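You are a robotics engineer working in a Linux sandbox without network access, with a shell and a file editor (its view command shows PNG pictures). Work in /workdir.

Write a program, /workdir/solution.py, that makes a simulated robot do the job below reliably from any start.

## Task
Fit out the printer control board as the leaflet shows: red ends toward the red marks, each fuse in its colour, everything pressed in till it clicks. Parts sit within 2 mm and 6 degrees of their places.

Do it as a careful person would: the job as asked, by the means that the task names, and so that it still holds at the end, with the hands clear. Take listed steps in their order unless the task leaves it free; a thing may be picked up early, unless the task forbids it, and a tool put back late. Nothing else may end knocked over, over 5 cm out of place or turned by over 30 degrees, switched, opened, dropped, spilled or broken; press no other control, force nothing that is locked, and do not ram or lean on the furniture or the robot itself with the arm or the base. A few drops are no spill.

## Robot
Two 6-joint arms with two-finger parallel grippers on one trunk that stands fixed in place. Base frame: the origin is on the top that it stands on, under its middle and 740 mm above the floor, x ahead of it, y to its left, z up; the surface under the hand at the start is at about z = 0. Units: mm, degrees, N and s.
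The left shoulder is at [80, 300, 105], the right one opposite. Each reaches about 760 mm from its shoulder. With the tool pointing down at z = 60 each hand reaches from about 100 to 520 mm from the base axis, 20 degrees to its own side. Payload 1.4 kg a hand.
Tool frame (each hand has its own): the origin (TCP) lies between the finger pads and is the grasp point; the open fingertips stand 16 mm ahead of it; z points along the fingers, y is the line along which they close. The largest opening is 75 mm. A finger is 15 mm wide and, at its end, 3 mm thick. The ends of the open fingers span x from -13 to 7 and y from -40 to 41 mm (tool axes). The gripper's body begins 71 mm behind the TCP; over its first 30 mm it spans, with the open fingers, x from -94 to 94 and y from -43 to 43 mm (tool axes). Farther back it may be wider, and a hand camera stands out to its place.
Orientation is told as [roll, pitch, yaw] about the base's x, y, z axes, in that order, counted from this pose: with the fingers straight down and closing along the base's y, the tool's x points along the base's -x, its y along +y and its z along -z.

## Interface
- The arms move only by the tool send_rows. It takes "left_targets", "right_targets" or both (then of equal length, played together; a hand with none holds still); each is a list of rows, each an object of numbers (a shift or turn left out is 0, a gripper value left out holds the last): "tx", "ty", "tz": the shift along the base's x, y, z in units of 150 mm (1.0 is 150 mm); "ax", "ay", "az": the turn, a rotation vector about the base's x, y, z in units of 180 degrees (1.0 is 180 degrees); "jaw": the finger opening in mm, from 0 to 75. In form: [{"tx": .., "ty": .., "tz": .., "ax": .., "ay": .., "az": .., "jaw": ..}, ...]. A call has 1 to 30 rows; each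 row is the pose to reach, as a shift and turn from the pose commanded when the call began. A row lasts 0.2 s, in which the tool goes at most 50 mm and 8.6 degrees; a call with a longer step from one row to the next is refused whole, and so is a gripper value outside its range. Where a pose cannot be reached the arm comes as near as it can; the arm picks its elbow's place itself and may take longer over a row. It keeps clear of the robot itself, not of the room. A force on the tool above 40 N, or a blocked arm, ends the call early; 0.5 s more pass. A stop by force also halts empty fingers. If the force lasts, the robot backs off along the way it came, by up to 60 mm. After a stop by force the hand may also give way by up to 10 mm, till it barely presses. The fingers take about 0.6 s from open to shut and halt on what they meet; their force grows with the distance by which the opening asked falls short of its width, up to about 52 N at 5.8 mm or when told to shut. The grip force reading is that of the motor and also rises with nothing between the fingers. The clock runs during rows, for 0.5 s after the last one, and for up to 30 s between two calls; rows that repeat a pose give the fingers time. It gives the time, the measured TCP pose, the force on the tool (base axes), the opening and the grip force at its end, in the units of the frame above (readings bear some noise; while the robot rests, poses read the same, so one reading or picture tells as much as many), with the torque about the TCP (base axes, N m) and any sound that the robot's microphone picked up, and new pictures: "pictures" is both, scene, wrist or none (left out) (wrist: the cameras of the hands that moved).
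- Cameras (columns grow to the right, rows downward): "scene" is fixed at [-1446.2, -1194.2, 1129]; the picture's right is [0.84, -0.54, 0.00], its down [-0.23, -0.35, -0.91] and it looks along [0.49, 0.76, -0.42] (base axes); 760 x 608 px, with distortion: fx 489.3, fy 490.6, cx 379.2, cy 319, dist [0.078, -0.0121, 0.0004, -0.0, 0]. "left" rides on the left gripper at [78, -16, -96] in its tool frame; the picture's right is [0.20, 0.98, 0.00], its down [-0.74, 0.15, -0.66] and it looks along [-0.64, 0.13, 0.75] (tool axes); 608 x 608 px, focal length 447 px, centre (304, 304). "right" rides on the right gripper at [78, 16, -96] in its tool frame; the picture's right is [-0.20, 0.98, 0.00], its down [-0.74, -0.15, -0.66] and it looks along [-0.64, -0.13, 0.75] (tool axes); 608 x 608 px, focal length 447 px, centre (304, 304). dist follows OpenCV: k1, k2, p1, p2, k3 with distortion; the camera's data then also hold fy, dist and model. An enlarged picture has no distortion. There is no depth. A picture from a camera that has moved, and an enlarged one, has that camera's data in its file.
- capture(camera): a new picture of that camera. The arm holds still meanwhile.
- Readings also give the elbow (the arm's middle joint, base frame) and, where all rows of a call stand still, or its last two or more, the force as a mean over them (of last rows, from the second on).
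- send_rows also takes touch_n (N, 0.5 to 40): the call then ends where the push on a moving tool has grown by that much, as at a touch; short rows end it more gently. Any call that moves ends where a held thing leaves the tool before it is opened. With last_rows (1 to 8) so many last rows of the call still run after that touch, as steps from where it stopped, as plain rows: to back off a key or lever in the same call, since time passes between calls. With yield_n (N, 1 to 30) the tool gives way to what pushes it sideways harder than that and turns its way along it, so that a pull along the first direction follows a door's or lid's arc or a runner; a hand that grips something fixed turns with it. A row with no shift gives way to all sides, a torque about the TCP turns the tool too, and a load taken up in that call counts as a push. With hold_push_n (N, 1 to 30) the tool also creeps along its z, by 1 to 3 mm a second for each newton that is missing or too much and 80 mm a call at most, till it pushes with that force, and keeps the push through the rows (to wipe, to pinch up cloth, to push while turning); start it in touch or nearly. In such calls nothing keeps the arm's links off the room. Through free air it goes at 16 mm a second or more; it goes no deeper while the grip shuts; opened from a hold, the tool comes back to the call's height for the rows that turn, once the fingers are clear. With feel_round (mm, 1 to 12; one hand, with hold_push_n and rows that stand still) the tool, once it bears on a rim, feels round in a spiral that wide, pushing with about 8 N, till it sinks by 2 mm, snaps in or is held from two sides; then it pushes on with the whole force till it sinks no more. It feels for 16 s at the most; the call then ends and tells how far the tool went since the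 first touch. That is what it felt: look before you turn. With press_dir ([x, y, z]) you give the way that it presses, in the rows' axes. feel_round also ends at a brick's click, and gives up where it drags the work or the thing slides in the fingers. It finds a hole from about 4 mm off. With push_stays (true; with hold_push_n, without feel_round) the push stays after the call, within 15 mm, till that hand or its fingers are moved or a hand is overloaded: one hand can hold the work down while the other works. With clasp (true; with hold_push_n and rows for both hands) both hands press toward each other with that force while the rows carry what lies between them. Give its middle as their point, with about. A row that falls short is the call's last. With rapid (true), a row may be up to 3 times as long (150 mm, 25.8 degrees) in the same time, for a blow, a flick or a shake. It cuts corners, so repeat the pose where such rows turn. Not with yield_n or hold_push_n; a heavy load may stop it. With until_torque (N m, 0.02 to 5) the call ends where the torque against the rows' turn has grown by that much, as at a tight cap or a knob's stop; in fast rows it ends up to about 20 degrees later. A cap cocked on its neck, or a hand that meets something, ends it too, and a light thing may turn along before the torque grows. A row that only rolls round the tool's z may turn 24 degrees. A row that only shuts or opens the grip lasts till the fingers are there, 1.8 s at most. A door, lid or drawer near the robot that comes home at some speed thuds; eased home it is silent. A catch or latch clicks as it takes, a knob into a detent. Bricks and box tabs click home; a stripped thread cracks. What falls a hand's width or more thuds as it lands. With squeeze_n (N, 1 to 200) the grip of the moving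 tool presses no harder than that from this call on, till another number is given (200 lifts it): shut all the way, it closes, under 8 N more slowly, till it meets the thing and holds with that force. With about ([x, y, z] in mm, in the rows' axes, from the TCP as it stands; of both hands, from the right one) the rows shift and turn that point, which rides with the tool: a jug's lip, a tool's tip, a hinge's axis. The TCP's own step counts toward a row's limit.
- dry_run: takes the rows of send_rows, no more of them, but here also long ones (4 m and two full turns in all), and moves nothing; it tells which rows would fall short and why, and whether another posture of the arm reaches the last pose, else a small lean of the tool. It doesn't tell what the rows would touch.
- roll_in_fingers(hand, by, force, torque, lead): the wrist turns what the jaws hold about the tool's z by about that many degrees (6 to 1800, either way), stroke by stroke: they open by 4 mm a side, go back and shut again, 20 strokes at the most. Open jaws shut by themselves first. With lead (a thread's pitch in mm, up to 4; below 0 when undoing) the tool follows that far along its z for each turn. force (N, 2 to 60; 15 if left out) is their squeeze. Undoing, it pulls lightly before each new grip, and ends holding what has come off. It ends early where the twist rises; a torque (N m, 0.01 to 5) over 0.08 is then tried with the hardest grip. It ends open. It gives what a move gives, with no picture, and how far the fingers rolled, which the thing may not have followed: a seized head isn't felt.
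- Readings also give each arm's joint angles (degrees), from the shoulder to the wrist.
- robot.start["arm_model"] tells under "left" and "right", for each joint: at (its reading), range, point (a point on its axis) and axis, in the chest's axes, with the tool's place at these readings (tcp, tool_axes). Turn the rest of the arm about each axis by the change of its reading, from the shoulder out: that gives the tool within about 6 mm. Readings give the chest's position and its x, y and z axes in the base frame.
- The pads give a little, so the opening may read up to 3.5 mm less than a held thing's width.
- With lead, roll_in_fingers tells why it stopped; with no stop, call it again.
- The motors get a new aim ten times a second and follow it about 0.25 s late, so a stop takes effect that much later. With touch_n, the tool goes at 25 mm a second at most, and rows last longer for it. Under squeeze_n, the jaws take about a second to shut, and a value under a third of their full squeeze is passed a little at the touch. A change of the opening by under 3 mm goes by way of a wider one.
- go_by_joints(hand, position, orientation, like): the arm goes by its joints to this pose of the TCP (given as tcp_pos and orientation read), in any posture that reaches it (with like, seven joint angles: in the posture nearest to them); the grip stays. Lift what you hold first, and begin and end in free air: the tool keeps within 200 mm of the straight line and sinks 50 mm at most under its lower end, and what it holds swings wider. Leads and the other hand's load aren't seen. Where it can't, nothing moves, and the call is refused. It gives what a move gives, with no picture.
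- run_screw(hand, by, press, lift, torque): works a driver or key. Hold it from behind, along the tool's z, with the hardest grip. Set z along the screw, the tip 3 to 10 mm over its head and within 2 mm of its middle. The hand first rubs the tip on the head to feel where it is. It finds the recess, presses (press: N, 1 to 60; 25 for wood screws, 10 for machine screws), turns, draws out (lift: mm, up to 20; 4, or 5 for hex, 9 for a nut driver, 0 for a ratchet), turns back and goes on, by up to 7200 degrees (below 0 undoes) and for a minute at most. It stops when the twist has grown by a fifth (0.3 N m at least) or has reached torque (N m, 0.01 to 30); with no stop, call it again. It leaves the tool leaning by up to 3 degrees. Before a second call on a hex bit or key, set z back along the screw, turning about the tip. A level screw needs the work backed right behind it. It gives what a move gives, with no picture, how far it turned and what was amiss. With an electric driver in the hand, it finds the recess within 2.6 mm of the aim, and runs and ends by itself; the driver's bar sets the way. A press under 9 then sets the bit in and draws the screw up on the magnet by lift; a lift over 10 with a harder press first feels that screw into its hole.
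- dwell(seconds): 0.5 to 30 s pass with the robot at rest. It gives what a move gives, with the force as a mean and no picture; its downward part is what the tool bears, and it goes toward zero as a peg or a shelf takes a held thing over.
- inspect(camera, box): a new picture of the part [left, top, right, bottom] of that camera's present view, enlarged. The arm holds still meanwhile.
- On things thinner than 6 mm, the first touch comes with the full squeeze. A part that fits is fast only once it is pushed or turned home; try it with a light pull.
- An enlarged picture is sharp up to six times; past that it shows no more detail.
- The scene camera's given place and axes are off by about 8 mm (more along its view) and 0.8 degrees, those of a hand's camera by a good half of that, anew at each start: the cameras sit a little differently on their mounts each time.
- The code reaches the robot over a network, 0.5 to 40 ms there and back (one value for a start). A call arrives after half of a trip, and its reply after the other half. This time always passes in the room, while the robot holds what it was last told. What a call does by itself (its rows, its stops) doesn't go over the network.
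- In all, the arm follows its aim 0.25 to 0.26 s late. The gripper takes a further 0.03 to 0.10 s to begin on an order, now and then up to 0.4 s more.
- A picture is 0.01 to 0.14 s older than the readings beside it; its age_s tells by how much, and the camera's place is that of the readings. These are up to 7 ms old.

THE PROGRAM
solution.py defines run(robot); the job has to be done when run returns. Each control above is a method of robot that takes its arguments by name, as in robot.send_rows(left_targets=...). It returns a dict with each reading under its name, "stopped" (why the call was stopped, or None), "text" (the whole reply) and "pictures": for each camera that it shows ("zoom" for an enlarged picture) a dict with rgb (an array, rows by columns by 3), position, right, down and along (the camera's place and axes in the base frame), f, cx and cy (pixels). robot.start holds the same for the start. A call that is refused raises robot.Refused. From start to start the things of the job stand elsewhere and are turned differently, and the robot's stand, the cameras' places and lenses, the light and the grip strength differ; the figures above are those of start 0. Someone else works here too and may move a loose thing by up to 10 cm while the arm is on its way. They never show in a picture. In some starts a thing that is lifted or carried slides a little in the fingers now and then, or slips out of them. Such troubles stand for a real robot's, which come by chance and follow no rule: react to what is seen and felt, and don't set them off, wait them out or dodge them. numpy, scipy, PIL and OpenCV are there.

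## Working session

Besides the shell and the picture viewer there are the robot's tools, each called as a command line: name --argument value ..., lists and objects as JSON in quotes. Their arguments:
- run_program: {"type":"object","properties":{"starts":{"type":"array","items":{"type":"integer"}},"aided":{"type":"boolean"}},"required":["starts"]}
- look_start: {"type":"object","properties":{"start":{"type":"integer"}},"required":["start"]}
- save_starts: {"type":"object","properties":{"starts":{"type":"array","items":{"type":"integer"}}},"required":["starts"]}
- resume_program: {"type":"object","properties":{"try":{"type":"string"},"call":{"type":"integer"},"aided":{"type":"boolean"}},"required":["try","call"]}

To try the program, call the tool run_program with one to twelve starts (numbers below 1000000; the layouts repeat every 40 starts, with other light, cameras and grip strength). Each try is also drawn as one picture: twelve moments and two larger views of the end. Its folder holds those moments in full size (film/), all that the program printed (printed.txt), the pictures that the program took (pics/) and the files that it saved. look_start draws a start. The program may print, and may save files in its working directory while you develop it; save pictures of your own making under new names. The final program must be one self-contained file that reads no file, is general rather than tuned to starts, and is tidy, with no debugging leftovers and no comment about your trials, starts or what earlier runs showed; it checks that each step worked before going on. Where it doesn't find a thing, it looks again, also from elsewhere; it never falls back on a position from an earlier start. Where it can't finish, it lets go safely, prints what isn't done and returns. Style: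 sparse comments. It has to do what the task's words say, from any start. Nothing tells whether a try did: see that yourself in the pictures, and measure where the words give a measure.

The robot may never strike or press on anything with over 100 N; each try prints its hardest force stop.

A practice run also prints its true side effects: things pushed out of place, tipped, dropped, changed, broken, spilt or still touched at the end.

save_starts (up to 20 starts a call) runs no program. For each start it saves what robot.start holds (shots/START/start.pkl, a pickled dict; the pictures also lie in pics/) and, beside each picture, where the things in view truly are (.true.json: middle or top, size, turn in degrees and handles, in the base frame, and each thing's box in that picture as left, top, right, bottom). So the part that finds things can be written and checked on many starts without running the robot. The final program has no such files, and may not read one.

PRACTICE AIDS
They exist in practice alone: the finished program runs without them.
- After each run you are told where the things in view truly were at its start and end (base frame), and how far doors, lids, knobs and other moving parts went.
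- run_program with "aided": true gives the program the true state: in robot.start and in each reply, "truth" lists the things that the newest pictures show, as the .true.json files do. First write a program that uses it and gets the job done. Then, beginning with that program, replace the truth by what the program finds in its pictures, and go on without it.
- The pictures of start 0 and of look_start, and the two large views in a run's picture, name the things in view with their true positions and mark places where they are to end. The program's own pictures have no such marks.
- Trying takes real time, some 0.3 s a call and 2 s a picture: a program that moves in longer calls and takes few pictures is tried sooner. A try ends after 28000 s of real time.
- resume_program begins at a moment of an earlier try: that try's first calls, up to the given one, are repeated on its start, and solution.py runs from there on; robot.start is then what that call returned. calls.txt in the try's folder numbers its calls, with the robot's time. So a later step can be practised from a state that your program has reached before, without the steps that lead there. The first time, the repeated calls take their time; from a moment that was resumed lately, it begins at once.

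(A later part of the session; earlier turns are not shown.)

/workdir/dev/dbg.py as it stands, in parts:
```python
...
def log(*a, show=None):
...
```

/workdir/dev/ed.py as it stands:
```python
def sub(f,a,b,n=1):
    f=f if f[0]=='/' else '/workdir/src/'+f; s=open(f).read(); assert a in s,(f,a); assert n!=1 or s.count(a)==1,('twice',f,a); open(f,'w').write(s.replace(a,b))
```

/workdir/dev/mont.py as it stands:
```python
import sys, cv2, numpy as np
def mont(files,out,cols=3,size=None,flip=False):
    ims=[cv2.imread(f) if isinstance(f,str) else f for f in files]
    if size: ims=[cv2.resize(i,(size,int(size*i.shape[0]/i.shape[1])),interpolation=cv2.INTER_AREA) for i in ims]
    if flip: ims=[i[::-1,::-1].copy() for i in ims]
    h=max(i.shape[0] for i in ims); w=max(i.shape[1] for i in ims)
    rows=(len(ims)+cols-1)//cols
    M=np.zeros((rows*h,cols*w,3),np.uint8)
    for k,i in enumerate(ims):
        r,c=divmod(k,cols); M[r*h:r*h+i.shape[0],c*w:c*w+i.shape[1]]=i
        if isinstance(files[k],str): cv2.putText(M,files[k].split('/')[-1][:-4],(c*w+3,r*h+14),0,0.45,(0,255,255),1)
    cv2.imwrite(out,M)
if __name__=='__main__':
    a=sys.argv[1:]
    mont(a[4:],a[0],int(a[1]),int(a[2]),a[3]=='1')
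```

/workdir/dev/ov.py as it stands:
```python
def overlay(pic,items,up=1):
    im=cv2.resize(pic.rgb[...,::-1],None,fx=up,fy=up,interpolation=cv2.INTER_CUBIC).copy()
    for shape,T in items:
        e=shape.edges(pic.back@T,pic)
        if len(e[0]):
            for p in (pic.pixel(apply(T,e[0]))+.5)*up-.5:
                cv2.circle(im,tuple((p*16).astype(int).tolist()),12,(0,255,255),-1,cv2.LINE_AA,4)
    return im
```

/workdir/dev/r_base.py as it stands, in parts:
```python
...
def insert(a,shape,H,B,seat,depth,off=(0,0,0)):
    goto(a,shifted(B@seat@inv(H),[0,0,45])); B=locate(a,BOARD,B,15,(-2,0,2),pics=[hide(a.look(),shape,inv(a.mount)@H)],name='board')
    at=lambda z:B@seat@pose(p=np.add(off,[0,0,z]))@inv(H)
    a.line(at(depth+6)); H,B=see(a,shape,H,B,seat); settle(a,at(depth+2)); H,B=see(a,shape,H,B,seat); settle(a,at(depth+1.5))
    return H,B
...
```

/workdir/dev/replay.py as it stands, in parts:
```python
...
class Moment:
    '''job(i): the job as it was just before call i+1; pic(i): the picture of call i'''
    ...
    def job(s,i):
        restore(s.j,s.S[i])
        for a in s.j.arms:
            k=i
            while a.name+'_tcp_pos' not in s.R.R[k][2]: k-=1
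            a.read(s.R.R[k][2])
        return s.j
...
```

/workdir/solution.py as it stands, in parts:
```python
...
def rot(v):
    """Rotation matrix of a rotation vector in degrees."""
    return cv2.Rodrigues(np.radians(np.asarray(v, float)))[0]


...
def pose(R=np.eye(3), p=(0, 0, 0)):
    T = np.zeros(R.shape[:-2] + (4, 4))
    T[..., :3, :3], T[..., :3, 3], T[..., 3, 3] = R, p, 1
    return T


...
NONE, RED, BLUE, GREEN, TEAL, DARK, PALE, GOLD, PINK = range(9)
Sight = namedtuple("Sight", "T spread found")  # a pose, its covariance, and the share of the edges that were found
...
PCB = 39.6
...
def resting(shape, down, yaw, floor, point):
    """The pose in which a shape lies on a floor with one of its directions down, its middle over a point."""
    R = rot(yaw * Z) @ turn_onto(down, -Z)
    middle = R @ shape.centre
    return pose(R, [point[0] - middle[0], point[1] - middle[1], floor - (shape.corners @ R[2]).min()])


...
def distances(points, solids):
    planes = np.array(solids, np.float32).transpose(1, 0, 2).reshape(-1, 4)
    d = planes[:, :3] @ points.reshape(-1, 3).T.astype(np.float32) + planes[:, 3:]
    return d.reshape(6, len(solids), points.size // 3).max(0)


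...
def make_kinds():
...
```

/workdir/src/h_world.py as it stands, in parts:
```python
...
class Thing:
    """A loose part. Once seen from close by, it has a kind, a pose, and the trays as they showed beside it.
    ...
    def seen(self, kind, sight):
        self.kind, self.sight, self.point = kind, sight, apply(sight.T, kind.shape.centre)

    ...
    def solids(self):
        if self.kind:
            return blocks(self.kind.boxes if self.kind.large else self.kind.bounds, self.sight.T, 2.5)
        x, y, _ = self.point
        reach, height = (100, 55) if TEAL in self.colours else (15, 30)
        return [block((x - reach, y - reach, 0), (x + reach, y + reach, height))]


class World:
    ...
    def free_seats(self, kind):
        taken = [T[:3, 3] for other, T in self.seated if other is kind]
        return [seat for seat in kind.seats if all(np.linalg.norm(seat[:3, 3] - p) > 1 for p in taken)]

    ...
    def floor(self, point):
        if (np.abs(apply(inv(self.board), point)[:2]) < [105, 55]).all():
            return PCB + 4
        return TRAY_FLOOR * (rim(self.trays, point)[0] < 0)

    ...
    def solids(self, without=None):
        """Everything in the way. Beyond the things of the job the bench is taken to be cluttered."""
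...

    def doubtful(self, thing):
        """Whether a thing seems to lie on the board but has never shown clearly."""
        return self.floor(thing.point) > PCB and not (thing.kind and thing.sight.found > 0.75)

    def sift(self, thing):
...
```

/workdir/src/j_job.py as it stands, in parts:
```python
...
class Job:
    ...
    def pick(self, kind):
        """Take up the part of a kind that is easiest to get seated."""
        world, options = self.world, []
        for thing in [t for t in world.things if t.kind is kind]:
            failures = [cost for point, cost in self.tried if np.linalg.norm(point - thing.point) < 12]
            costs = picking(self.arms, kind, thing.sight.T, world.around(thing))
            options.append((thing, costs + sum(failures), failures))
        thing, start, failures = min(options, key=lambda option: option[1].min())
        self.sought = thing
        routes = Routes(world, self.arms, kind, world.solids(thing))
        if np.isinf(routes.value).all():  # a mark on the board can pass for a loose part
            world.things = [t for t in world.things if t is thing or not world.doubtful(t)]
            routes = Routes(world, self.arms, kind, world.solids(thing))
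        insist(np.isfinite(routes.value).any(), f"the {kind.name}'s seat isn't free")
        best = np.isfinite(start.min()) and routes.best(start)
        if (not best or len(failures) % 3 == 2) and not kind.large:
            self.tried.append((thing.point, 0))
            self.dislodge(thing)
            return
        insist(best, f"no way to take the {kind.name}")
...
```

```bash
cd /workdir/runs/052_start450/pics; python /workdir/dev/mont.py /tmp/m1.png 6 300 0 299_zoom.png 308_zoom.png 311_zoom.png 313_zoom.png 323_left.png 325_left.png 327_left.png 329_zoom.png 332_zoom.png 334_zoom.png 336_zoom.png 338_zoom.png 340_zoom.png 343_zoom.png 346_zoom.png 356_left.png 362_zoom.png 364_zoom.png 369_zoom.png 371_zoom.png 387_zoom.png 393_zoom.png 412_zoom.png 416_zoom.png; sed -n 305,360p ../calls.txt | cut -c1-170
```

```text
305 498.9 s send_rows
306 500.9 s send_rows
307 500.9 s inspect
308 503.6 s send_rows
309 503.6 s inspect
310 504.5 s send_rows
311 505.8 s send_rows
312 506.7 s send_rows
313 508.2 s send_rows
314 508.9 s send_rows
315 509.8 s send_rows
316 510.5 s send_rows
317 511.6 s send_rows
318 514.3 s send_rows
319 514.3 s capture
320 517.0 s send_rows
321 517.0 s capture
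322 521.2 s send_rows
323 521.2 s capture
324 523.4 s send_rows
325 523.4 s inspect
326 525.8 s send_rows
327 525.8 s inspect
328 529.8 s send_rows
329 529.8 s inspect
330 535.3 s send_rows
331 535.3 s inspect
332 538.0 s send_rows
333 538.0 s inspect
334 538.9 s send_rows
335 540.0 s send_rows
336 540.9 s send_rows
337 542.4 s send_rows
338 543.1 s send_rows
339 544.0 s send_rows
340 544.7 s send_rows
341 545.8 s send_rows
342 548.3 s send_rows
343 548.3 s capture
344 551.6 s send_rows
345 551.6 s capture
346 553.5 s send_rows
347 553.5 s capture
348 555.0 s send_rows
349 555.0 s inspect
350 555.1 s inspect
351 560.2 s send_rows
352 560.2 s inspect
353 570.5 s send_rows
354 570.5 s inspect
355 573.3 s send_rows
356 573.3 s inspect
357 574.3 s send_rows
358 575.0 s send_rows
359 576.1 s send_rows
360 577.0 s send_rows
```

View /tmp/m1.png

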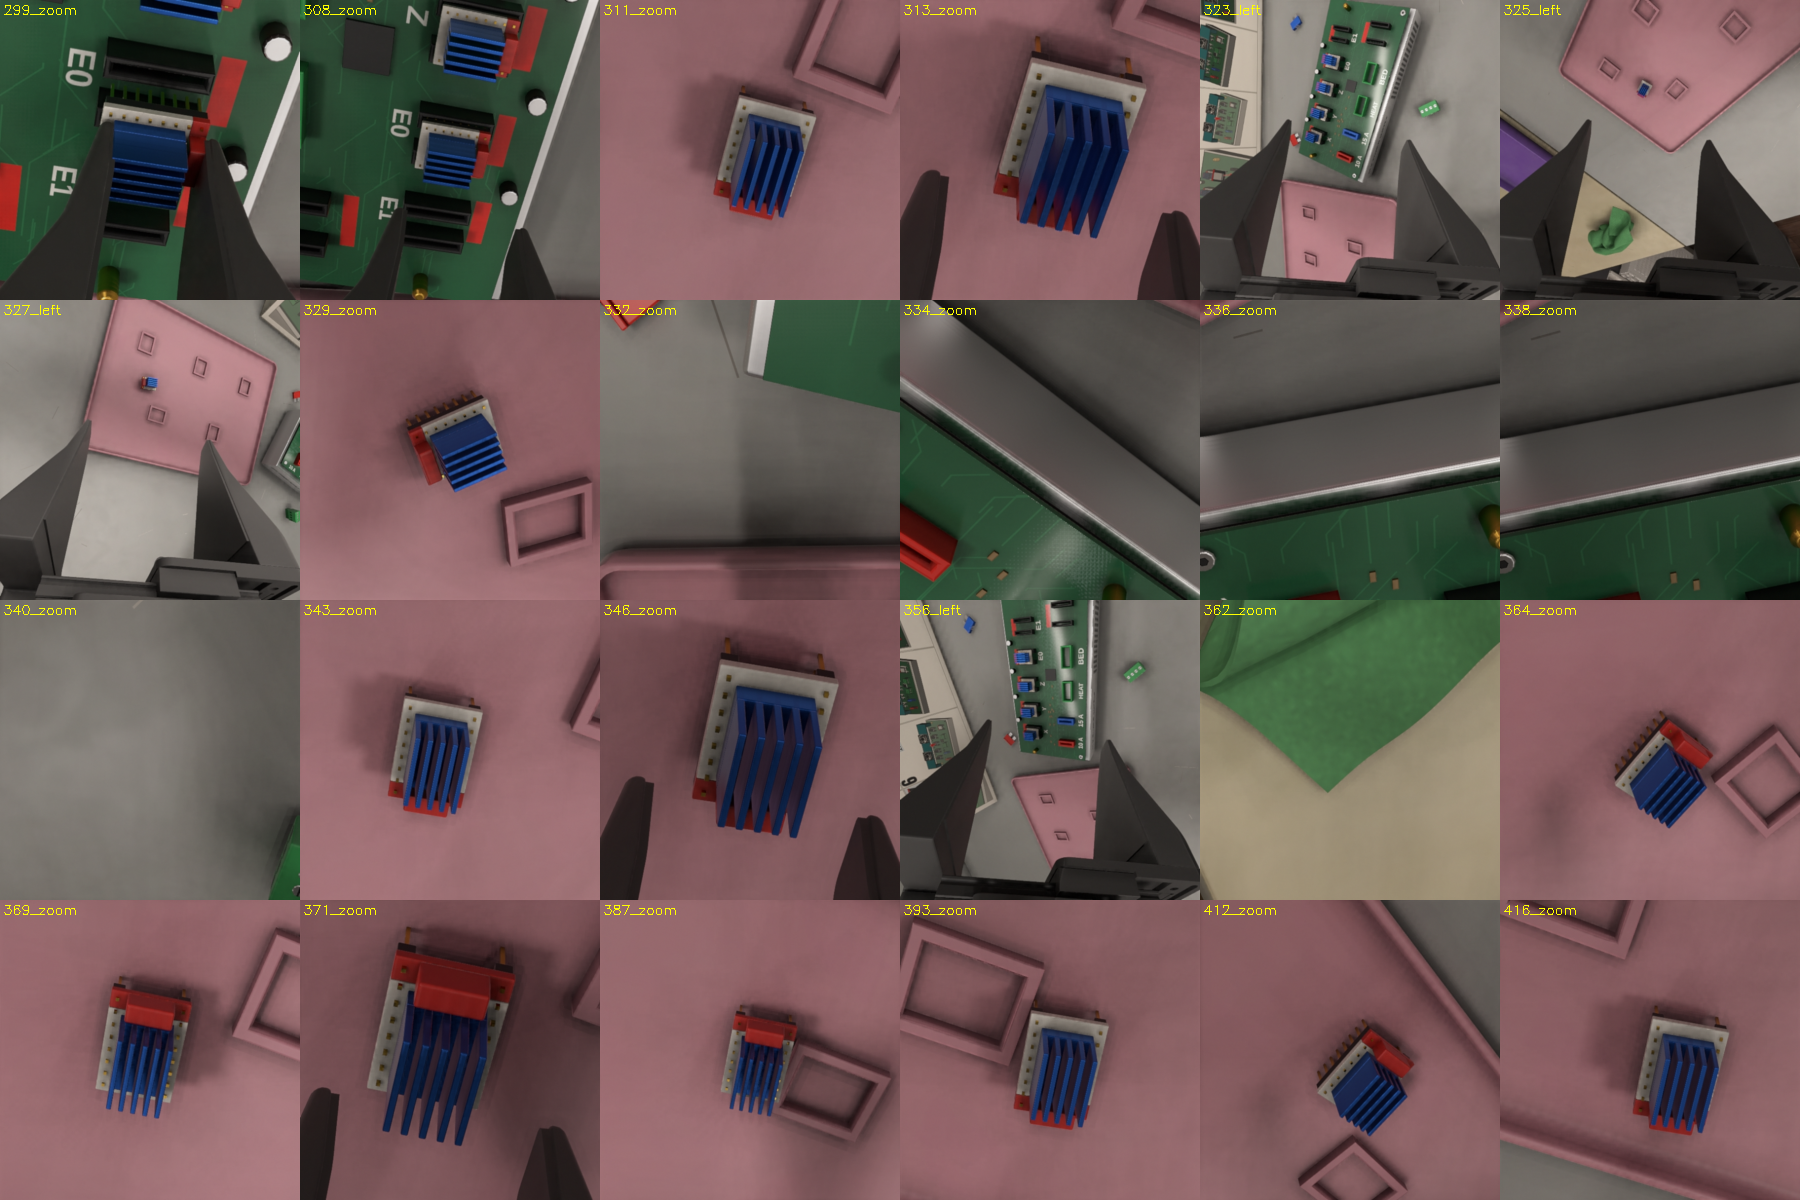

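```bash
cd /workdir; python - <<'E'
import sys; sys.path.insert(0,'/workdir/dev')
from ed import sub
sub('h_world.py','''    def doubtful(self, thing):
        """Whether a thing seems to lie on the board but has never shown clearly."""
        return self.floor(thing.point) > PCB and not (thing.kind and thing.sight.found > 0.75)
''','''    def doubtful(self, thing, kind):
        """Whether a thing seems to crowd the free seats of a kind but has never shown clearly."""
        seats = np.array([(self.board @ seat)[:3, 3] for seat in self.free_seats(kind)])
        return distances(seats, thing.solids()).min() < 80 and not (thing.kind and thing.sight.found > 0.75)
''')
sub('j_job.py','''not world.doubtful(t)]''','''not world.doubtful(t, kind)]''')
sub('j_job.py','''  # a mark on the board can pass for a loose part''','''  # the board's colours can pass for a loose part''')
E
cat > /tmp/t8.py <<'E'
import sys; sys.path.insert(0,'/workdir/dev')
from replay import *
import lib
os.chdir('/tmp')
L=[l for l in open('/workdir/runs/053_start450/log.txt') if 'PICK' in l]
i=int(L[5].split()[0]); M=Moment('053_start450')
class Stop(BaseException): pass
def travel(*a,**k): raise Stop
lib.log=lambda *a,**k: print(*map(fmt,a))
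for found in (None,0.6,0.9,'unknown'):
    j=M.job(i); j.tried=[]; j.travel=travel; w=j.world; kind=j.kinds[0]
    seat=(w.board@w.free_seats(kind)[0])[:3,3]
    if found:
        t=Thing(seat+[0,6,4.],[TEAL])
        if found!='unknown':
            T=resting(j.kinds[5].shape,-Z,0,PCB+4,seat+[30,6,0]); t.seen(j.kinds[5],Sight(T,np.eye(6),found))
        w.things.append(t)
    n=len(w.things)
    try: j.pick(kind)
    except Stop: print(found,'goes on',n,len(w.things))
    except Setback as e: print(found,'setback',e)
E
OMP_NUM_THREADS=1 timeout 200 python /tmp/t8.py; dev/mk.sh final; python dev/unused.py; grep -n "dbg" solution.py; awk 'length>120' solution.py | wc -l; cp solution.py dev/bak/final054.py; rm -rf dev/bak/src054; cp -r src dev/bak/src054; diff dev/bak/final052.py solution.py
```

```text
PICK stepper driver [261.63 442.43 17.25] left 37 18.40 0.70 [-0.01 0.02 -1. ]
None goes on 7 7
PICK stepper driver [261.63 442.43 17.25] left 37 18.40 0.70 [-0.01 0.02 -1. ]
0.6 goes on 8 7
0.9 setback the stepper driver's seat isn't free
PICK stepper driver [261.63 442.43 17.25] left 1 10.30 0.00 [-0.01 0.02 -1. ]
unknown goes on 8 8
undefined set()
never read {'__init__', 'run'}
attrs never read set()
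[] 2185
['    logs = np.log(rgb[(rgb.min(1) > 70) & (rgb.max(1) < 245)])']
0
1215a1216,1220
>     def doubtful(self, thing, kind):
>         """Whether a thing seems to crowd the free seats of a kind but has never shown clearly."""
>         seats = np.array([(self.board @ seat)[:3, 3] for seat in self.free_seats(kind)])
>         return distances(seats, thing.solids()).min() < 80 and not (thing.kind and thing.sight.found > 0.75)
> 
1675c1680
<         insist(len(views) > 3, "the board isn't to be seen")
---
>             insist(sum(view[0].arm is arm for view in views) > 1, f"the {arm.name} camera doesn't see the board")
1856c1861,1866
<         best = np.isfinite(start.min()) and Routes(world, self.arms, kind, world.solids(thing)).best(start)
---
>         routes = Routes(world, self.arms, kind, world.solids(thing))
>         if np.isinf(routes.value).all():  # the board's colours can pass for a loose part
>             world.things = [t for t in world.things if t is thing or not world.doubtful(t, kind)]
>             routes = Routes(world, self.arms, kind, world.solids(thing))
>         insist(np.isfinite(routes.value).any(), f"the {kind.name}'s seat isn't free")
>         best = np.isfinite(start.min()) and routes.best(start)
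2140a2151
>                     setbacks += 0 if any(arm.held for arm in self.arms) else 0.5
```

run_program --starts '[452,453,454,455,456,457,458,459,460,461,462,463]'

```text
start 452: the program ran to its end; ended at 868 s after 553 calls; force stops 0; side effects: none; picture: runs/054_start452/film.png
truly, at the start (base frame, mm): control board middle [241.0, -19.0, 25.0], turned -24.0 degrees; stepper driver middle [364.0, 197.0, 17.0], turned -117.0 degrees; stepper driver middle [502.0, 344.0, 11.0], turned 49.0 degrees; stepper driver middle [326.0, 347.0, 17.0], turned -64.0 degrees; red fuse middle [348.0, -236.0, 8.0], turned -21.0 degrees; blue fuse middle [426.0, -280.0, 2.0], turned 59.0 degrees; terminal block middle [225.0, -311.0, 18.0], turned 41.0 degrees; terminal block middle [106.0, -478.0, 12.0], turned 95.0 degrees; wireless module middle [339.0, -280.0, 13.0], turned 42.0 degrees; fan bridge middle [380.0, -383.0, 25.0], turned -25.0 degrees; fuse tray middle [298.0, -285.0, 7.0], turned -90.0 degrees; driver tray middle [278.0, 306.0, 7.0], turned -94.0 degrees; control board leaflet middle [527.0, -27.0, 133.0], turned -91.0 degrees; label feeder middle [269.0, -710.0, 38.0], turned -90.0 degrees; shipping label middle [236.0, -710.0, 75.0], turned -90.0 degrees; cloth tray middle [338.0, 725.0, 13.0], turned -90.0 degrees
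truly, at the end (base frame, mm): control board middle [241.0, -19.0, 25.0], turned -24.0 degrees; stepper driver middle [310.0, -26.0, 53.0], turned -24.0 degrees; stepper driver middle [190.0, 28.0, 53.0], turned -25.0 degrees; stepper driver middle [220.0, 14.0, 53.0], turned -24.0 degrees; stepper driver middle [280.0, -13.0, 53.0], turned -25.0 degrees; red fuse middle [159.0, -12.0, 51.0], turned -24.0 degrees; blue fuse middle [188.0, -25.0, 51.0], turned 155.0 degrees; terminal block middle [221.0, -43.0, 52.0], turned -24.0 degrees; terminal block middle [257.0, -59.0, 52.0], turned -24.0 degrees; wireless module middle [298.0, -73.0, 48.0], turned -24.0 degrees; fan bridge middle [250.0, 1.0, 62.0], turned 156.0 degrees; driver tray middle [278.0, 306.0, 7.0], turned -94.0 degrees; fuse tray middle [298.0, -285.0, 7.0], turned -90.0 degrees; shipping label middle [236.0, -710.0, 75.0], turned -90.0 degrees; label feeder middle [269.0, -710.0, 38.0], turned -90.0 degrees; cable clip packet middle [98.0, -675.0, 13.0], turned -86.0 degrees
truly, parts that move: white carton left wall turns from 90 (shut) to 0 (open) degrees: 2 at the start, 2 to 2 on the way, 2 at the end; white carton left top flap turns from 90 (shut) to 0 (open) degrees: 0 at the start, 0 to 0 on the way, 0 at the end
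All parts are fitted.

start 453: the program ran to its end; ended at 707 s after 499 calls; force stops 0; side effects: none; picture: runs/054_start453/film.png
truly, at the start (base frame, mm): control board middle [238.0, -6.0, 25.0], turned -33.0 degrees; stepper driver middle [548.0, 354.0, 11.0], turned 145.0 degrees; stepper driver middle [372.0, 318.0, 17.0], turned -173.0 degrees; stepper driver middle [340.0, 392.0, 17.0], turned 2.0 degrees; wireless module middle [504.0, -227.0, 7.0], turned 114.0 degrees; fan bridge middle [367.0, -375.0, 25.0], turned -91.0 degrees; driver tray middle [356.0, 286.0, 7.0], turned -95.0 degrees; fuse tray middle [348.0, -285.0, 7.0], turned -90.0 degrees; control board leaflet middle [611.0, 57.0, 133.0], turned -91.0 degrees; label feeder middle [319.0, -710.0, 38.0], turned -90.0 degrees; shipping label middle [286.0, -710.0, 75.0], turned -90.0 degrees; cloth tray middle [388.0, 725.0, 13.0], turned -90.0 degrees
truly, at the end (base frame, mm): control board middle [238.0, -6.0, 25.0], turned -33.0 degrees; stepper driver middle [223.0, 31.0, 53.0], turned -34.0 degrees; stepper driver middle [195.0, 49.0, 53.0], turned -33.0 degrees; stepper driver middle [306.0, -23.0, 53.0], turned -33.0 degrees; stepper driver middle [278.0, -5.0, 53.0], turned -33.0 degrees; red fuse middle [158.0, 14.0, 51.0], turned 147.0 degrees; blue fuse middle [185.0, -4.0, 51.0], turned -33.0 degrees; terminal block middle [248.0, -48.0, 52.0], turned -33.0 degrees; wireless module middle [286.0, -68.0, 48.0], turned -33.0 degrees; fan bridge middle [251.0, 13.0, 62.0], turned -33.0 degrees; driver tray middle [356.0, 286.0, 7.0], turned -95.0 degrees; fuse tray middle [348.0, -285.0, 7.0], turned -90.0 degrees; shipping label middle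 [286.0, -710.0, 75.0], turned -90.0 degrees; cable clip packet middle [148.0, -675.0, 13.0], turned -86.0 degrees; label feeder middle [319.0, -710.0, 38.0], turned -90.0 degrees; printed pulley middle [48.0, -680.0, 13.0], turned -90.0 degrees
truly, parts that move: white carton left wall turns from 90 (shut) to 0 (open) degrees: 2 at the start, 2 to 2 on the way, 2 at the end; white carton left top flap turns from 90 (shut) to 0 (open) degrees: 0 at the start, 0 to 0 on the way, 0 at the end; white carton left bottom flap turns from 90 (shut) to 0 (open) degrees: 0 at the start, 0 to 0 on the way, 0 at the end
All parts are fitted.

start 454: the program ran to its end; ended at 804 s after 584 calls; force stops 0; side effects: none; picture: runs/054_start454/film.png
truly, at the start (base frame, mm): control board middle [282.0, 35.0, 25.0], turned 4.0 degrees; stepper driver middle [151.0, 147.0, 11.0], turned 144.0 degrees; stepper driver middle [566.0, 245.0, 11.0], turned 111.0 degrees; stepper driver middle [398.0, 149.0, 11.0], turned -107.0 degrees; stepper driver middle [418.0, 197.0, 7.0], turned 103.0 degrees; red fuse middle [436.0, -2.0, 2.0], turned 77.0 degrees; blue fuse middle [207.0, -130.0, 2.0], turned 24.0 degrees; terminal block middle [368.0, -60.0, 12.0], turned 172.0 degrees; terminal block middle [258.0, -211.0, 18.0], turned -155.0 degrees; wireless module middle [281.0, -415.0, 13.0], turned -1.0 degrees; fan bridge middle [446.0, -301.0, 25.0], turned -20.0 degrees; fuse tray middle [298.0, -285.0, 7.0], turned -90.0 degrees; driver tray middle [292.0, 302.0, 7.0], turned -89.0 degrees; control board leaflet middle [572.0, -9.0, 133.0], turned -88.0 degrees; label feeder middle [269.0, -710.0, 38.0], turned -90.0 degrees; shipping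 label middle [236.0, -710.0, 75.0], turned -90.0 degrees
truly, at the end (base frame, mm): control board middle [282.0, 35.0, 25.0], turned 4.0 degrees; stepper driver middle [281.0, 57.0, 53.0], turned 4.0 degrees; stepper driver middle [215.0, 53.0, 53.0], turned 4.0 degrees; stepper driver middle [314.0, 59.0, 53.0], turned 4.0 degrees; stepper driver middle [248.0, 55.0, 53.0], turned 5.0 degrees; stepper driver middle [347.0, 61.0, 53.0], turned 4.0 degrees; red fuse middle [206.0, 3.0, 51.0], turned -176.0 degrees; blue fuse middle [238.0, 6.0, 51.0], turned -176.0 degrees; terminal block middle [276.0, 5.0, 52.0], turned -176.0 degrees; terminal block middle [315.0, 7.0, 52.0], turned -176.0 degrees; wireless module middle [358.0, 14.0, 48.0], turned 4.0 degrees; fan bridge middle [281.0, 57.0, 62.0], turned 4.0 degrees; driver tray middle [292.0, 302.0, 7.0], turned -89.0 degrees; fuse tray middle [297.0, -285.0, 7.0], turned -91.0 degrees; shipping label middle [236.0, -710.0, 75.0], turned -90.0 degrees; label feeder middle [269.0, -710.0, 38.0], turned -90.0 degrees
truly, parts that move: white carton left wall turns from 90 (shut) to 0 (open) degrees: 2 at the start, 2 to 2 on the way, 2 at the end
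All parts are fitted.

start 455: the program ran to its end; ended at 791 s after 559 calls; force stops 0; side effects: none; picture: runs/054_start455/film.png
truly, at the start (base frame, mm): control board middle [318.0, 160.0, 25.0], turned -90.0 degrees; red fuse middle [409.0, 182.0, 2.0], turned 117.0 degrees; wireless module middle [350.0, -218.0, 13.0], turned -38.0 degrees; fan bridge middle [448.0, 25.0, 25.0], turned 69.0 degrees; driver tray middle [347.0, 449.0, 7.0], turned -93.0 degrees; fuse tray middle [348.0, -135.0, 7.0], turned -90.0 degrees; control board leaflet middle [619.0, 198.0, 133.0], turned -90.0 degrees; label feeder middle [319.0, -560.0, 38.0], turned -90.0 degrees; shipping label middle [286.0, -560.0, 75.0], turned -90.0 degrees; cable clip packet middle [148.0, -525.0, 13.0], turned -86.0 degrees; printed house middle [148.0, -620.0, 20.0], turned -96.0 degrees; printed pulley middle [48.0, -530.0, 13.0], turned -90.0 degrees
truly, at the end (base frame, mm): control board middle [317.0, 161.0, 25.0], turned -90.0 degrees; stepper driver middle [339.0, 128.0, 53.0], turned -90.0 degrees; stepper driver middle [339.0, 95.0, 53.0], turned -90.0 degrees; blue fuse middle [291.0, 207.0, 51.0], turned -90.0 degrees; terminal block middle [287.0, 130.0, 52.0], turned -90.0 degrees; terminal block middle [287.0, 169.0, 52.0], turned -90.0 degrees; wireless module middle [291.0, 87.0, 48.0], turned -90.0 degrees; fan bridge middle [339.0, 161.0, 62.0], turned 90.0 degrees; shipping label middle [286.0, -560.0, 75.0], turned -90.0 degrees; cable clip packet middle [148.0, -525.0, 13.0], turned -86.0 degrees; driver tray middle [347.0, 449.0, 7.0], turned -93.0 degrees; label feeder middle [319.0, -560.0, 38.0], turned -90.0 degrees;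 printed pulley middle [48.0, -530.0, 13.0], turned -90.0 degrees; printed house middle [148.0, -620.0, 20.0], turned -96.0 degrees; printed cube middle [48.0, -620.0, 18.0], turned -82.0 degrees; fuse tray middle [348.0, -135.0, 7.0], turned -90.0 degrees
truly, parts that move: white carton left top flap turns from 90 (shut) to 0 (open) degrees: 0 at the start, 0 to 0 on the way, 0 at the end; white carton left wall turns from 90 (shut) to 0 (open) degrees: 2 at the start, 2 to 2 on the way, 2 at the end; white carton front top flap turns from 90 (shut) to 0 (open) degrees: 0 at the start, 0 to 0 on the way, 0 at the end; white carton left bottom flap turns from 90 (shut) to 0 (open) degrees: 0 at the start, 0 to 0 on the way, 0 at the end
All parts are fitted.

start 456: the program ran to its end; ended at 681 s after 499 calls; force stops 0; side effects: none; picture: runs/054_start456/film.png
truly, at the start (base frame, mm): control board middle [356.0, 168.0, 25.0], turned -88.0 degrees; stepper driver middle [480.0, 283.0, 11.0], turned -43.0 degrees; stepper driver middle [229.0, 176.0, 11.0], turned -19.0 degrees; stepper driver middle [361.0, 467.0, 17.0], turned -81.0 degrees; stepper driver middle [198.0, 286.0, 11.0], turned 78.0 degrees; red fuse middle [251.0, -320.0, 2.0], turned -158.0 degrees; blue fuse middle [180.0, 202.0, 2.0], turned -160.0 degrees; terminal block middle [531.0, -175.0, 12.0], turned -43.0 degrees; terminal block middle [484.0, -104.0, 12.0], turned 44.0 degrees; wireless module middle [491.0, -61.0, 7.0], turned -90.0 degrees; fan bridge middle [363.0, -273.0, 25.0], turned 82.0 degrees; fuse tray middle [342.0, -119.0, 7.0], turned -89.0 degrees; driver tray middle [336.0, 485.0, 7.0], turned -90.0 degrees; control board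 leaflet middle [632.0, 199.0, 133.0], turned -90.0 degrees; label feeder middle [319.0, -560.0, 38.0], turned -90.0 degrees; shipping label middle [286.0, -560.0, 75.0], turned -90.0 degrees
truly, at the end (base frame, mm): control board middle [356.0, 168.0, 25.0], turned -88.0 degrees; stepper driver middle [379.0, 135.0, 53.0], turned -88.0 degrees; stepper driver middle [378.0, 168.0, 53.0], turned -88.0 degrees; stepper driver middle [381.0, 102.0, 53.0], turned -88.0 degrees; red fuse middle [326.0, 245.0, 51.0], turned 92.0 degrees; blue fuse middle [328.0, 213.0, 51.0], turned -88.0 degrees; terminal block middle [326.0, 174.0, 52.0], turned 92.0 degrees; terminal block middle [327.0, 136.0, 52.0], turned 92.0 degrees; wireless module middle [333.0, 93.0, 48.0], turned -88.0 degrees; fan bridge middle [378.0, 168.0, 62.0], turned -88.0 degrees; shipping label middle [286.0, -560.0, 75.0], turned -90.0 degrees; cable clip packet middle [148.0, -525.0, 13.0], turned -86.0 degrees; label feeder middle [319.0, -560.0, 38.0], turned -90.0 degrees; driver tray middle [336.0, 485.0, 7.0], turned -90.0 degrees; printed house middle [148.0, -620.0, 20.0], turned -96.0 degrees; fuse tray middle [342.0, -119.0, 7.0], turned -89.0 degrees
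All parts are fitted.

start 457: the program ran to its end; ended at 742 s after 537 calls; force stops 0; side effects: none; picture: runs/054_start457/film.png
truly, at the start (base frame, mm): control board middle [380.0, -133.0, 25.0], turned 42.0 degrees; stepper driver middle [205.0, 177.0, 11.0], turned -178.0 degrees; stepper driver middle [374.0, 197.0, 17.0], turned 134.0 degrees; stepper driver middle [292.0, 44.0, 17.0], turned -139.0 degrees; stepper driver middle [321.0, 141.0, 17.0], turned -177.0 degrees; stepper driver middle [576.0, 185.0, 11.0], turned 174.0 degrees; red fuse middle [173.0, -453.0, 2.0], turned 171.0 degrees; blue fuse middle [379.0, -390.0, 8.0], turned 28.0 degrees; terminal block middle [498.0, -353.0, 12.0], turned 75.0 degrees; terminal block middle [113.0, -597.0, 12.0], turned 71.0 degrees; wireless module middle [312.0, -576.0, 12.0], turned 76.0 degrees; fan bridge middle [459.0, -562.0, 22.0], turned -120.0 degrees; fuse tray middle [348.0, -435.0, 7.0], turned -90.0 degrees; driver tray middle [348.0, 155.0, 7.0], turned -90.0 degrees; control board leaflet middle [625.0, -132.0, 133.0], turned -92.0 degrees; cloth tray middle [388.0, 575.0, 13.0], turned -90.0 degrees
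truly, at the end (base frame, mm): control board middle [380.0, -133.0, 25.0], turned 41.0 degrees; stepper driver middle [340.0, -138.0, 53.0], turned 41.0 degrees; stepper driver middle [316.0, -160.0, 53.0], turned 41.0 degrees; stepper driver middle [415.0, -73.0, 53.0], turned 41.0 degrees; red fuse middle [340.0, -205.0, 51.0], turned -139.0 degrees; blue fuse middle [363.0, -183.0, 51.0], turned -138.0 degrees; terminal block middle [423.0, -135.0, 52.0], turned -139.0 degrees; terminal block middle [394.0, -161.0, 52.0], turned -139.0 degrees; wireless module middle [452.0, -103.0, 48.0], turned 41.0 degrees; fan bridge middle [365.0, -116.0, 62.0], turned -139.0 degrees; fuse tray middle [348.0, -435.0, 7.0], turned -90.0 degrees; cloth tray middle [388.0, 575.0, 13.0], turned -90.0 degrees; driver tray middle [348.0, 155.0, 7.0], turned -90.0 degrees
All parts are fitted.

start 458: the program ran to its end; ended at 763 s after 553 calls; force stops 0; side effects: none; picture: runs/054_start458/film.png
truly, at the start (base frame, mm): control board middle [321.0, 29.0, 25.0], turned -92.0 degrees; stepper driver middle [435.0, 295.0, 17.0], turned -121.0 degrees; terminal block middle [373.0, -195.0, 18.0], turned -124.0 degrees; terminal block middle [267.0, -472.0, 12.0], turned 167.0 degrees; fan bridge middle [482.0, -315.0, 25.0], turned 150.0 degrees; driver tray middle [348.0, 305.0, 7.0], turned -90.0 degrees; fuse tray middle [348.0, -285.0, 7.0], turned -90.0 degrees; control board leaflet middle [619.0, 0.0, 133.0], turned -90.0 degrees; label feeder middle [319.0, -710.0, 38.0], turned -90.0 degrees; shipping label middle [286.0, -710.0, 75.0], turned -90.0 degrees; cloth tray middle [388.0, 725.0, 13.0], turned -90.0 degrees
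truly, at the end (base frame, mm): control board middle [321.0, 29.0, 25.0], turned -92.0 degrees; stepper driver middle [343.0, 29.0, 53.0], turned -92.0 degrees; stepper driver middle [345.0, 95.0, 53.0], turned -92.0 degrees; stepper driver middle [341.0, -37.0, 53.0], turned -92.0 degrees; stepper driver middle [342.0, -4.0, 53.0], turned -91.0 degrees; stepper driver middle [344.0, 62.0, 53.0], turned -91.0 degrees; red fuse middle [297.0, 108.0, 51.0], turned -92.0 degrees; blue fuse middle [296.0, 76.0, 51.0], turned 89.0 degrees; terminal block middle [290.0, -1.0, 52.0], turned -91.0 degrees; wireless module middle [293.0, -44.0, 48.0], turned -91.0 degrees; fan bridge middle [343.0, 29.0, 62.0], turned -91.0 degrees; fuse tray middle [348.0, -285.0, 7.0], turned -90.0 degrees; driver tray middle [348.0, 305.0, 7.0], turned -90.0 degrees; shipping label middle [286.0, -710.0, 75.0], turned -90.0 degrees; cable clip packet middle [148.0, -675.0, 13.0], turned -86.0 degrees; label feeder middle [319.0, -710.0, 38.0], turned -90.0 degrees
truly, parts that move: white carton left wall turns from 90 (shut) to 0 (open) degrees: 2 at the start, 2 to 2 on the way, 2 at the end; white carton left top flap turns from 90 (shut) to 0 (open) degrees: 0 at the start, 0 to 0 on the way, 0 at the end; white carton front top flap turns from 90 (shut) to 0 (open) degrees: 0 at the start, 0 to 0 on the way, 0 at the end; white carton left bottom flap turns from 90 (shut) to 0 (open) degrees: 0 at the start, 0 to 0 on the way, 0 at the end; white carton front bottom flap turns from 90 (shut) to 0 (open) degrees: 0 at the start, 0 to 0 on the way, 0 at the end
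Setback: the stepper driver is no longer as it was
All parts are fitted.

start 459: the program ran to its end; ended at 809 s after 557 calls; force stops 0; side effects: none; picture: runs/054_start459/film.png
truly, at the start (base frame, mm): control board middle [245.0, 33.0, 25.0], turned 98.0 degrees; stepper driver middle [429.0, 342.0, 17.0], turned 82.0 degrees; blue fuse middle [469.0, -120.0, 2.0], turned -51.0 degrees; terminal block middle [201.0, -124.0, 12.0], turned -155.0 degrees; wireless module middle [232.0, -425.0, 13.0], turned -17.0 degrees; fan bridge middle [412.0, -346.0, 25.0], turned 129.0 degrees; driver tray middle [348.0, 305.0, 7.0], turned -90.0 degrees; fuse tray middle [329.0, -320.0, 7.0], turned -92.0 degrees; control board leaflet middle [614.0, 67.0, 133.0], turned -88.0 degrees; label feeder middle [319.0, -710.0, 38.0], turned -90.0 degrees; shipping label middle [286.0, -710.0, 75.0], turned -90.0 degrees; cloth tray middle [388.0, 725.0, 13.0], turned -90.0 degrees
truly, at the end (base frame, mm): control board middle [187.0, 18.0, 25.0], turned 101.0 degrees; stepper driver middle [172.0, -18.0, 53.0], turned 101.0 degrees; stepper driver middle [166.0, 14.0, 53.0], turned 101.0 degrees; stepper driver middle [159.0, 47.0, 53.0], turned 101.0 degrees; stepper driver middle [153.0, 79.0, 53.0], turned 100.0 degrees; stepper driver middle [178.0, -51.0, 53.0], turned 101.0 degrees; red fuse middle [229.0, -53.0, 51.0], turned -79.0 degrees; blue fuse middle [223.0, -22.0, 51.0], turned 100.0 degrees; terminal block middle [218.0, 16.0, 52.0], turned 101.0 degrees; terminal block middle [211.0, 54.0, 52.0], turned -79.0 degrees; wireless module middle [199.0, 96.0, 48.0], turned 101.0 degrees; fan bridge middle [166.0,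 14.0, 62.0], turned -79.0 degrees; fuse tray middle [329.0, -320.0, 7.0], turned -92.0 degrees; driver tray middle [348.0, 305.0, 7.0], turned -90.0 degrees; shipping label middle [286.0, -710.0, 75.0], turned -90.0 degrees; cable clip packet middle [148.0, -675.0, 13.0], turned -86.0 degrees
truly, parts that move: white carton left wall turns from 90 (shut) to 0 (open) degrees: 2 at the start, 2 to 2 on the way, 2 at the end; white carton left bottom flap turns from 90 (shut) to 0 (open) degrees: 0 at the start, 0 to 0 on the way, 0 at the end; white carton left top flap turns from 90 (shut) to 0 (open) degrees: 0 at the start, 0 to 0 on the way, 0 at the end
All parts are fitted.

start 460: the program ran to its end; ended at 681 s after 473 calls; force stops 0; side effects: none; picture: runs/054_start460/film.png
truly, at the start (base frame, mm): control board middle [300.0, 100.0, 25.0], turned 169.0 degrees; stepper driver middle [307.0, 219.0, 17.0], turned 89.0 degrees; stepper driver middle [352.0, -65.0, 11.0], turned 67.0 degrees; stepper driver middle [482.0, 250.0, 11.0], turned -129.0 degrees; red fuse middle [393.0, -67.0, 2.0], turned -36.0 degrees; blue fuse middle [477.0, -1.0, 2.0], turned -67.0 degrees; terminal block middle [332.0, -212.0, 18.0], turned 20.0 degrees; terminal block middle [442.0, 27.0, 12.0], turned 87.0 degrees; wireless module middle [209.0, -156.0, 7.0], turned -162.0 degrees; fan bridge middle [296.0, -417.0, 25.0], turned -113.0 degrees; fuse tray middle [364.0, -253.0, 7.0], turned -87.0 degrees; driver tray middle [337.0, 346.0, 7.0], turned -89.0 degrees; control board leaflet middle [628.0, 70.0, 133.0], turned -90.0 degrees; label feeder middle [319.0, -660.0, 38.0], turned -90.0 degrees; shipping label middle [286.0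, -660.0, 75.0], turned -90.0 degrees; cable clip packet middle [148.0, -625.0, 13.0], turned -86.0 degrees
truly, at the end (base frame, mm): control board middle [300.0, 100.0, 25.0], turned 169.0 degrees; stepper driver middle [295.0, 78.0, 53.0], turned 169.0 degrees; stepper driver middle [263.0, 84.0, 53.0], turned 168.0 degrees; stepper driver middle [231.0, 91.0, 53.0], turned 169.0 degrees; red fuse middle [381.0, 110.0, 51.0], turned 170.0 degrees; blue fuse middle [350.0, 116.0, 51.0], turned -10.0 degrees; terminal block middle [275.0, 135.0, 52.0], turned 169.0 degrees; terminal block middle [313.0, 127.0, 52.0], turned 170.0 degrees; wireless module middle [232.0, 140.0, 48.0], turned 169.0 degrees; fan bridge middle [295.0, 78.0, 62.0], turned 169.0 degrees; driver tray middle [337.0, 346.0, 7.0], turned -89.0 degrees; shipping label middle [286.0, -660.0, 75.0], turned -90.0 degrees; fuse tray middle [364.0, -253.0, 7.0], turned -87.0 degrees; cable clip packet middle [148.0, -625.0, 13.0], turned -86.0 degrees; label feeder middle [319.0, -660.0, 38.0], turned -90.0 degrees
All parts are fitted.

start 461: the program ran to its end; ended at 798 s after 562 calls; force stops 0; side effects: none; picture: runs/054_start461/film.png
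truly, at the start (base frame, mm): control board middle [314.0, 69.0, 25.0], turned 164.0 degrees; stepper driver middle [392.0, 287.0, 17.0], turned -82.0 degrees; stepper driver middle [181.0, 211.0, 11.0], turned -151.0 degrees; terminal block middle [427.0, -80.0, 12.0], turned 24.0 degrees; wireless module middle [309.0, -96.0, 13.0], turned -108.0 degrees; fan bridge middle [311.0, -234.0, 28.0], turned 86.0 degrees; driver tray middle [320.0, 407.0, 7.0], turned -92.0 degrees; control board leaflet middle [561.0, 186.0, 133.0], turned -88.0 degrees; fuse tray middle [257.0, -216.0, 7.0], turned -100.0 degrees; label feeder middle [269.0, -610.0, 38.0], turned -90.0 degrees; shipping label middle [236.0, -610.0, 75.0], turned -90.0 degrees; cable clip packet middle [98.0, -575.0, 13.0], turned -86.0 degrees
truly, at the end (base frame, mm): control board middle [314.0, 69.0, 25.0], turned 164.0 degrees; stepper driver middle [340.0, 39.0, 53.0], turned 164.0 degrees; stepper driver middle [371.0, 30.0, 53.0], turned 164.0 degrees; stepper driver middle [276.0, 56.0, 53.0], turned 164.0 degrees; stepper driver middle [308.0, 48.0, 53.0], turned 164.0 degrees; stepper driver middle [244.0, 65.0, 53.0], turned 164.0 degrees; red fuse middle [396.0, 74.0, 51.0], turned 164.0 degrees; blue fuse middle [366.0, 83.0, 51.0], turned -16.0 degrees; terminal block middle [292.0, 106.0, 52.0], turned 164.0 degrees; terminal block middle [330.0, 95.0, 52.0], turned -16.0 degrees; wireless module middle [250.0, 114.0, 49.0], turned 164.0 degrees; fan bridge middle [308.0, 48.0, 62.0], turned -16.0 degrees; driver tray middle [320.0, 408.0, 7.0], turned -92.0 degrees; shipping label middle [236.0, -610.0, 75.0], turned -90.0 degrees; label feeder middle [269.0, -610.0, 38.0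], turned -90.0 degrees; cable clip packet middle [98.0, -575.0, 13.0], turned -86.0 degrees
truly, parts that move: white carton left top flap turns from 90 (shut) to 0 (open) degrees: 0 at the start, 0 to 0 on the way, 0 at the end
Setback: the stepper driver is no longer as it was
Setback: the fingers missed the red fuse
Setback: the fingers missed the red fuse
All parts are fitted.

start 462: the program ran to its end; ended at 693 s after 500 calls; force stops 0; side effects: none; picture: runs/054_start462/film.png
truly, at the start (base frame, mm): control board middle [336.0, 171.0, 25.0], turned -70.0 degrees; stepper driver middle [475.0, 144.0, 11.0], turned -151.0 degrees; stepper driver middle [474.0, 208.0, 11.0], turned 143.0 degrees; terminal block middle [424.0, -313.0, 12.0], turned -141.0 degrees; wireless module middle [503.0, -170.0, 7.0], turned -52.0 degrees; fan bridge middle [398.0, -135.0, 28.0], turned -90.0 degrees; driver tray middle [375.0, 459.0, 7.0], turned -93.0 degrees; fuse tray middle [348.0, -135.0, 7.0], turned -90.0 degrees; control board leaflet middle [623.0, 206.0, 133.0], turned -91.0 degrees; label feeder middle [319.0, -560.0, 38.0], turned -90.0 degrees; shipping label middle [286.0, -560.0, 75.0], turned -90.0 degrees; cable clip packet middle [148.0, -525.0, 13.0], turned -86.0 degrees; printed house middle [148.0, -620.0, 20.0], turned -96.0 degrees; printed pulley middle [48.0, -530.0, 13.0], turned -90.0 degrees
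truly, at the end (base frame, mm): control board middle [337.0, 172.0, 25.0], turned -71.0 degrees; stepper driver middle [380.0, 117.0, 53.0], turned -71.0 degrees; stepper driver middle [369.0, 148.0, 53.0], turned -71.0 degrees; blue fuse middle [296.0, 207.0, 51.0], turned 109.0 degrees; terminal block middle [319.0, 133.0, 52.0], turned -71.0 degrees; terminal block middle [306.0, 170.0, 52.0], turned 109.0 degrees; wireless module middle [337.0, 94.0, 49.0], turned -71.0 degrees; fan bridge middle [358.0, 179.0, 62.0], turned -71.0 degrees; shipping label middle [286.0, -560.0, 75.0], turned -90.0 degrees; cable clip packet middle [148.0, -525.0, 13.0], turned -86.0 degrees; label feeder middle [319.0, -560.0, 38.0], turned -90.0 degrees; driver tray middle [375.0, 459.0, 7.0], turned -93.0 degrees; printed pulley middle [48.0, -530.0, 13.0], turned -90.0 degrees; printed house middle [148.0, -620.0, 20.0], turned -96.0 degrees; printed cube middle [48.0, -620.0, 18.0], turned -82.0 degrees; fuse tray middle [348.0, -135.0, 7.0], turned -90.0 degrees
truly, parts that move: white carton left top flap turns from 90 (shut) to 0 (open) degrees: 0 at the start, 0 to 0 on the way, 0 at the end; white carton left wall turns from 90 (shut) to 0 (open) degrees: 2 at the start, 2 to 2 on the way, 2 at the end; white carton front top flap turns from 90 (shut) to 0 (open) degrees: 0 at the start, 0 to 0 on the way, 0 at the end; white carton left bottom flap turns from 90 (shut) to 0 (open) degrees: 0 at the start, 0 to 0 on the way, 0 at the end; white carton front bottom flap turns from 90 (shut) to 0 (open) degrees: 0 at the start, 0 to 0 on the way, 0 at the end
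Setback: the board is no longer where it was
All parts are fitted.

start 463: the program ran to its end; ended at 738 s after 529 calls; force stops 1, the hardest at 40 N; side effects: none; picture: runs/054_start463/film.png
truly, at the start (base frame, mm): control board middle [318.0, 60.0, 25.0], turned -90.0 degrees; stepper driver middle [406.0, 136.0, 11.0], turned 163.0 degrees; stepper driver middle [498.0, 356.0, 11.0], turned 114.0 degrees; wireless module middle [507.0, -223.0, 7.0], turned -173.0 degrees; fan bridge middle [271.0, -263.0, 25.0], turned -7.0 degrees; fuse tray middle [331.0, -241.0, 7.0], turned -86.0 degrees; driver tray middle [319.0, 393.0, 7.0], turned -78.0 degrees; control board leaflet middle [630.0, 122.0, 133.0], turned -91.0 degrees; label feeder middle [319.0, -660.0, 38.0], turned -90.0 degrees; shipping label middle [286.0, -660.0, 75.0], turned -90.0 degrees; cable clip packet middle [148.0, -625.0, 13.0], turned -86.0 degrees
truly, at the end (base frame, mm): control board middle [318.0, 60.0, 25.0], turned -90.0 degrees; stepper driver middle [340.0, 93.0, 53.0], turned -91.0 degrees; stepper driver middle [340.0, -6.0, 53.0], turned -90.0 degrees; stepper driver middle [340.0, 60.0, 53.0], turned -90.0 degrees; stepper driver middle [340.0, 27.0, 53.0], turned -90.0 degrees; blue fuse middle [292.0, 106.0, 51.0], turned -91.0 degrees; terminal block middle [288.0, 68.0, 52.0], turned -91.0 degrees; terminal block middle [288.0, 29.0, 52.0], turned -91.0 degrees; wireless module middle [292.0, -14.0, 48.0], turned -90.0 degrees; fan bridge middle [340.0, 60.0, 62.0], turned 90.0 degrees; driver tray middle [319.0, 393.0, 7.0], turned -78.0 degrees; fuse tray middle [331.0, -241.0, 7.0], turned -86.0 degrees; shipping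 label middle [286.0, -660.0, 75.0], turned -90.0 degrees; cable clip packet middle [148.0, -625.0, 13.0], turned -86.0 degrees; label feeder middle [319.0, -660.0, 38.0], turned -90.0 degrees; printed pulley middle [48.0, -630.0, 13.0], turned -90.0 degrees
All parts are fitted.
```

```bash
cd /workdir; cat > /tmp/v.py <<'E'
import sys; sys.path.insert(0,'/workdir/dev')
from lib import *
K={k.name:k for k in make_kinds()}
n=dict(d='stepper driver',r='red fuse',b='blue fuse',t='terminal block',w='wireless module',f='fan bridge')
D={452:"241 -19 -24;d 310 -26 -24;d 190 28 -25;d 220 14 -24;d 280 -13 -25;r 159 -12 -24;b 188 -25 155;t 221 -43 -24;t 257 -59 -24;w 298 -73 -24;f 250 1 156",
453:"238 -6 -33;d 223 31 -34;d 195 49 -33;d 306 -23 -33;d 278 -5 -33;r 158 14 147;b 185 -4 -33;t 248 -48 -33;w 286 -68 -33;f 251 13 -33",
454:"282 35 4;d 281 57 4;d 215 53 4;d 314 59 4;d 248 55 5;d 347 61 4;r 206 3 -176;b 238 6 -176;t 276 5 -176;t 315 7 -176;w 358 14 4;f 281 57 4",
455:"317 161 -90;d 339 128 -90;d 339 95 -90;b 291 207 -90;t 287 130 -90;t 287 169 -90;w 291 87 -90;f 339 161 90",
456:"356 168 -88;d 379 135 -88;d 378 168 -88;d 381 102 -88;r 326 245 92;b 328 213 -88;t 326 174 92;t 327 136 92;w 333 93 -88;f 378 168 -88",
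457:"380 -133 41;d 340 -138 41;d 316 -160 41;d 415 -73 41;r 340 -205 -139;b 363 -183 -138;t 423 -135 -139;t 394 -161 -139;w 452 -103 41;f 365 -116 -139",
458:"321 29 -92;d 343 29 -92;d 345 95 -92;d 341 -37 -92;d 342 -4 -91;d 344 62 -91;r 297 108 -92;b 296 76 89;t 290 -1 -91;w 293 -44 -91;f 343 29 -91",
459:"187 18 101;d 172 -18 101;d 166 14 101;d 159 47 101;d 153 79 100;d 178 -51 101;r 229 -53 -79;b 223 -22 100;t 218 16 101;t 211 54 -79;w 199 96 101;f 166 14 -79",
460:"300 100 169;d 295 78 169;d 263 84 168;d 231 91 169;r 381 110 170;b 350 116 -10;t 275 135 169;t 313 127 170;w 232 140 169;f 295 78 169",
461:"314 69 164;d 340 39 164;d 371 30 164;d 276 56 164;d 308 48 164;d 244 65 164;r 396 74 164;b 366 83 -16;t 292 106 164;t 330 95 -16;w 250 114 164;f 308 48 -16",
462:"337 172 -71;d 380 117 -71;d 369 148 -71;b 296 207 109;t 319 133 -71;t 306 170 109;w 337 94 -71;f 358 179 -71",
463:"318 60 -90;d 340 93 -91;d 340 -6 -90;d 340 60 -90;d 340 27 -90;b 292 106 -91;t 288 68 -91;t 288 29 -91;w 292 -14 -90;f 340 60 90"}
for s,t in D.items():
    P=t.split(';'); x,y,a=map(float,P[0].split()); B=pose(rot(a*Z),[x,y,0]); far=turn=0
    for p in P[1:]:
        c,*v=p.split(); px,py,pa=map(float,v); k=K[n[c]]
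        far=max(far,min(np.linalg.norm((B@S)[:2,3]-[px,py]) for S in k.seats))
        m=360 if c in 'dw' else 180; turn=max(turn,abs((pa-a+m/2)%m-m/2))
    print(s,'worst %.1f mm %.0f deg'%(far,turn))
E
OMP_NUM_THREADS=1 python /tmp/v.py; ls runs/054_start452/film; python -c "
from PIL import Image; print(Image.open('/workdir/runs/054_start452/film.png').size)"; cmp solution.py runs/054_start463/solution.py && echo same; grep -n -i "stop\|force" runs/054_start463/calls.txt | head
```

```text
452 worst 0.7 mm 1 deg
453 worst 1.2 mm 1 deg
454 worst 1.1 mm 1 deg
455 worst 1.0 mm 0 deg
456 worst 1.1 mm 0 deg
457 worst 1.4 mm 1 deg
458 worst 0.9 mm 1 deg
459 worst 0.8 mm 1 deg
460 worst 1.8 mm 1 deg
461 worst 1.2 mm 0 deg
462 worst 0.8 mm 0 deg
463 worst 1.0 mm 1 deg
00_0s.png
01_34s.png
02_86s.png
03_117s.png
04_159s.png
05_207s.png
06_287s.png
07_362s.png
08_456s.png
09_565s.png
10_735s.png
11_868s.png
(1280, 1000)
same
```

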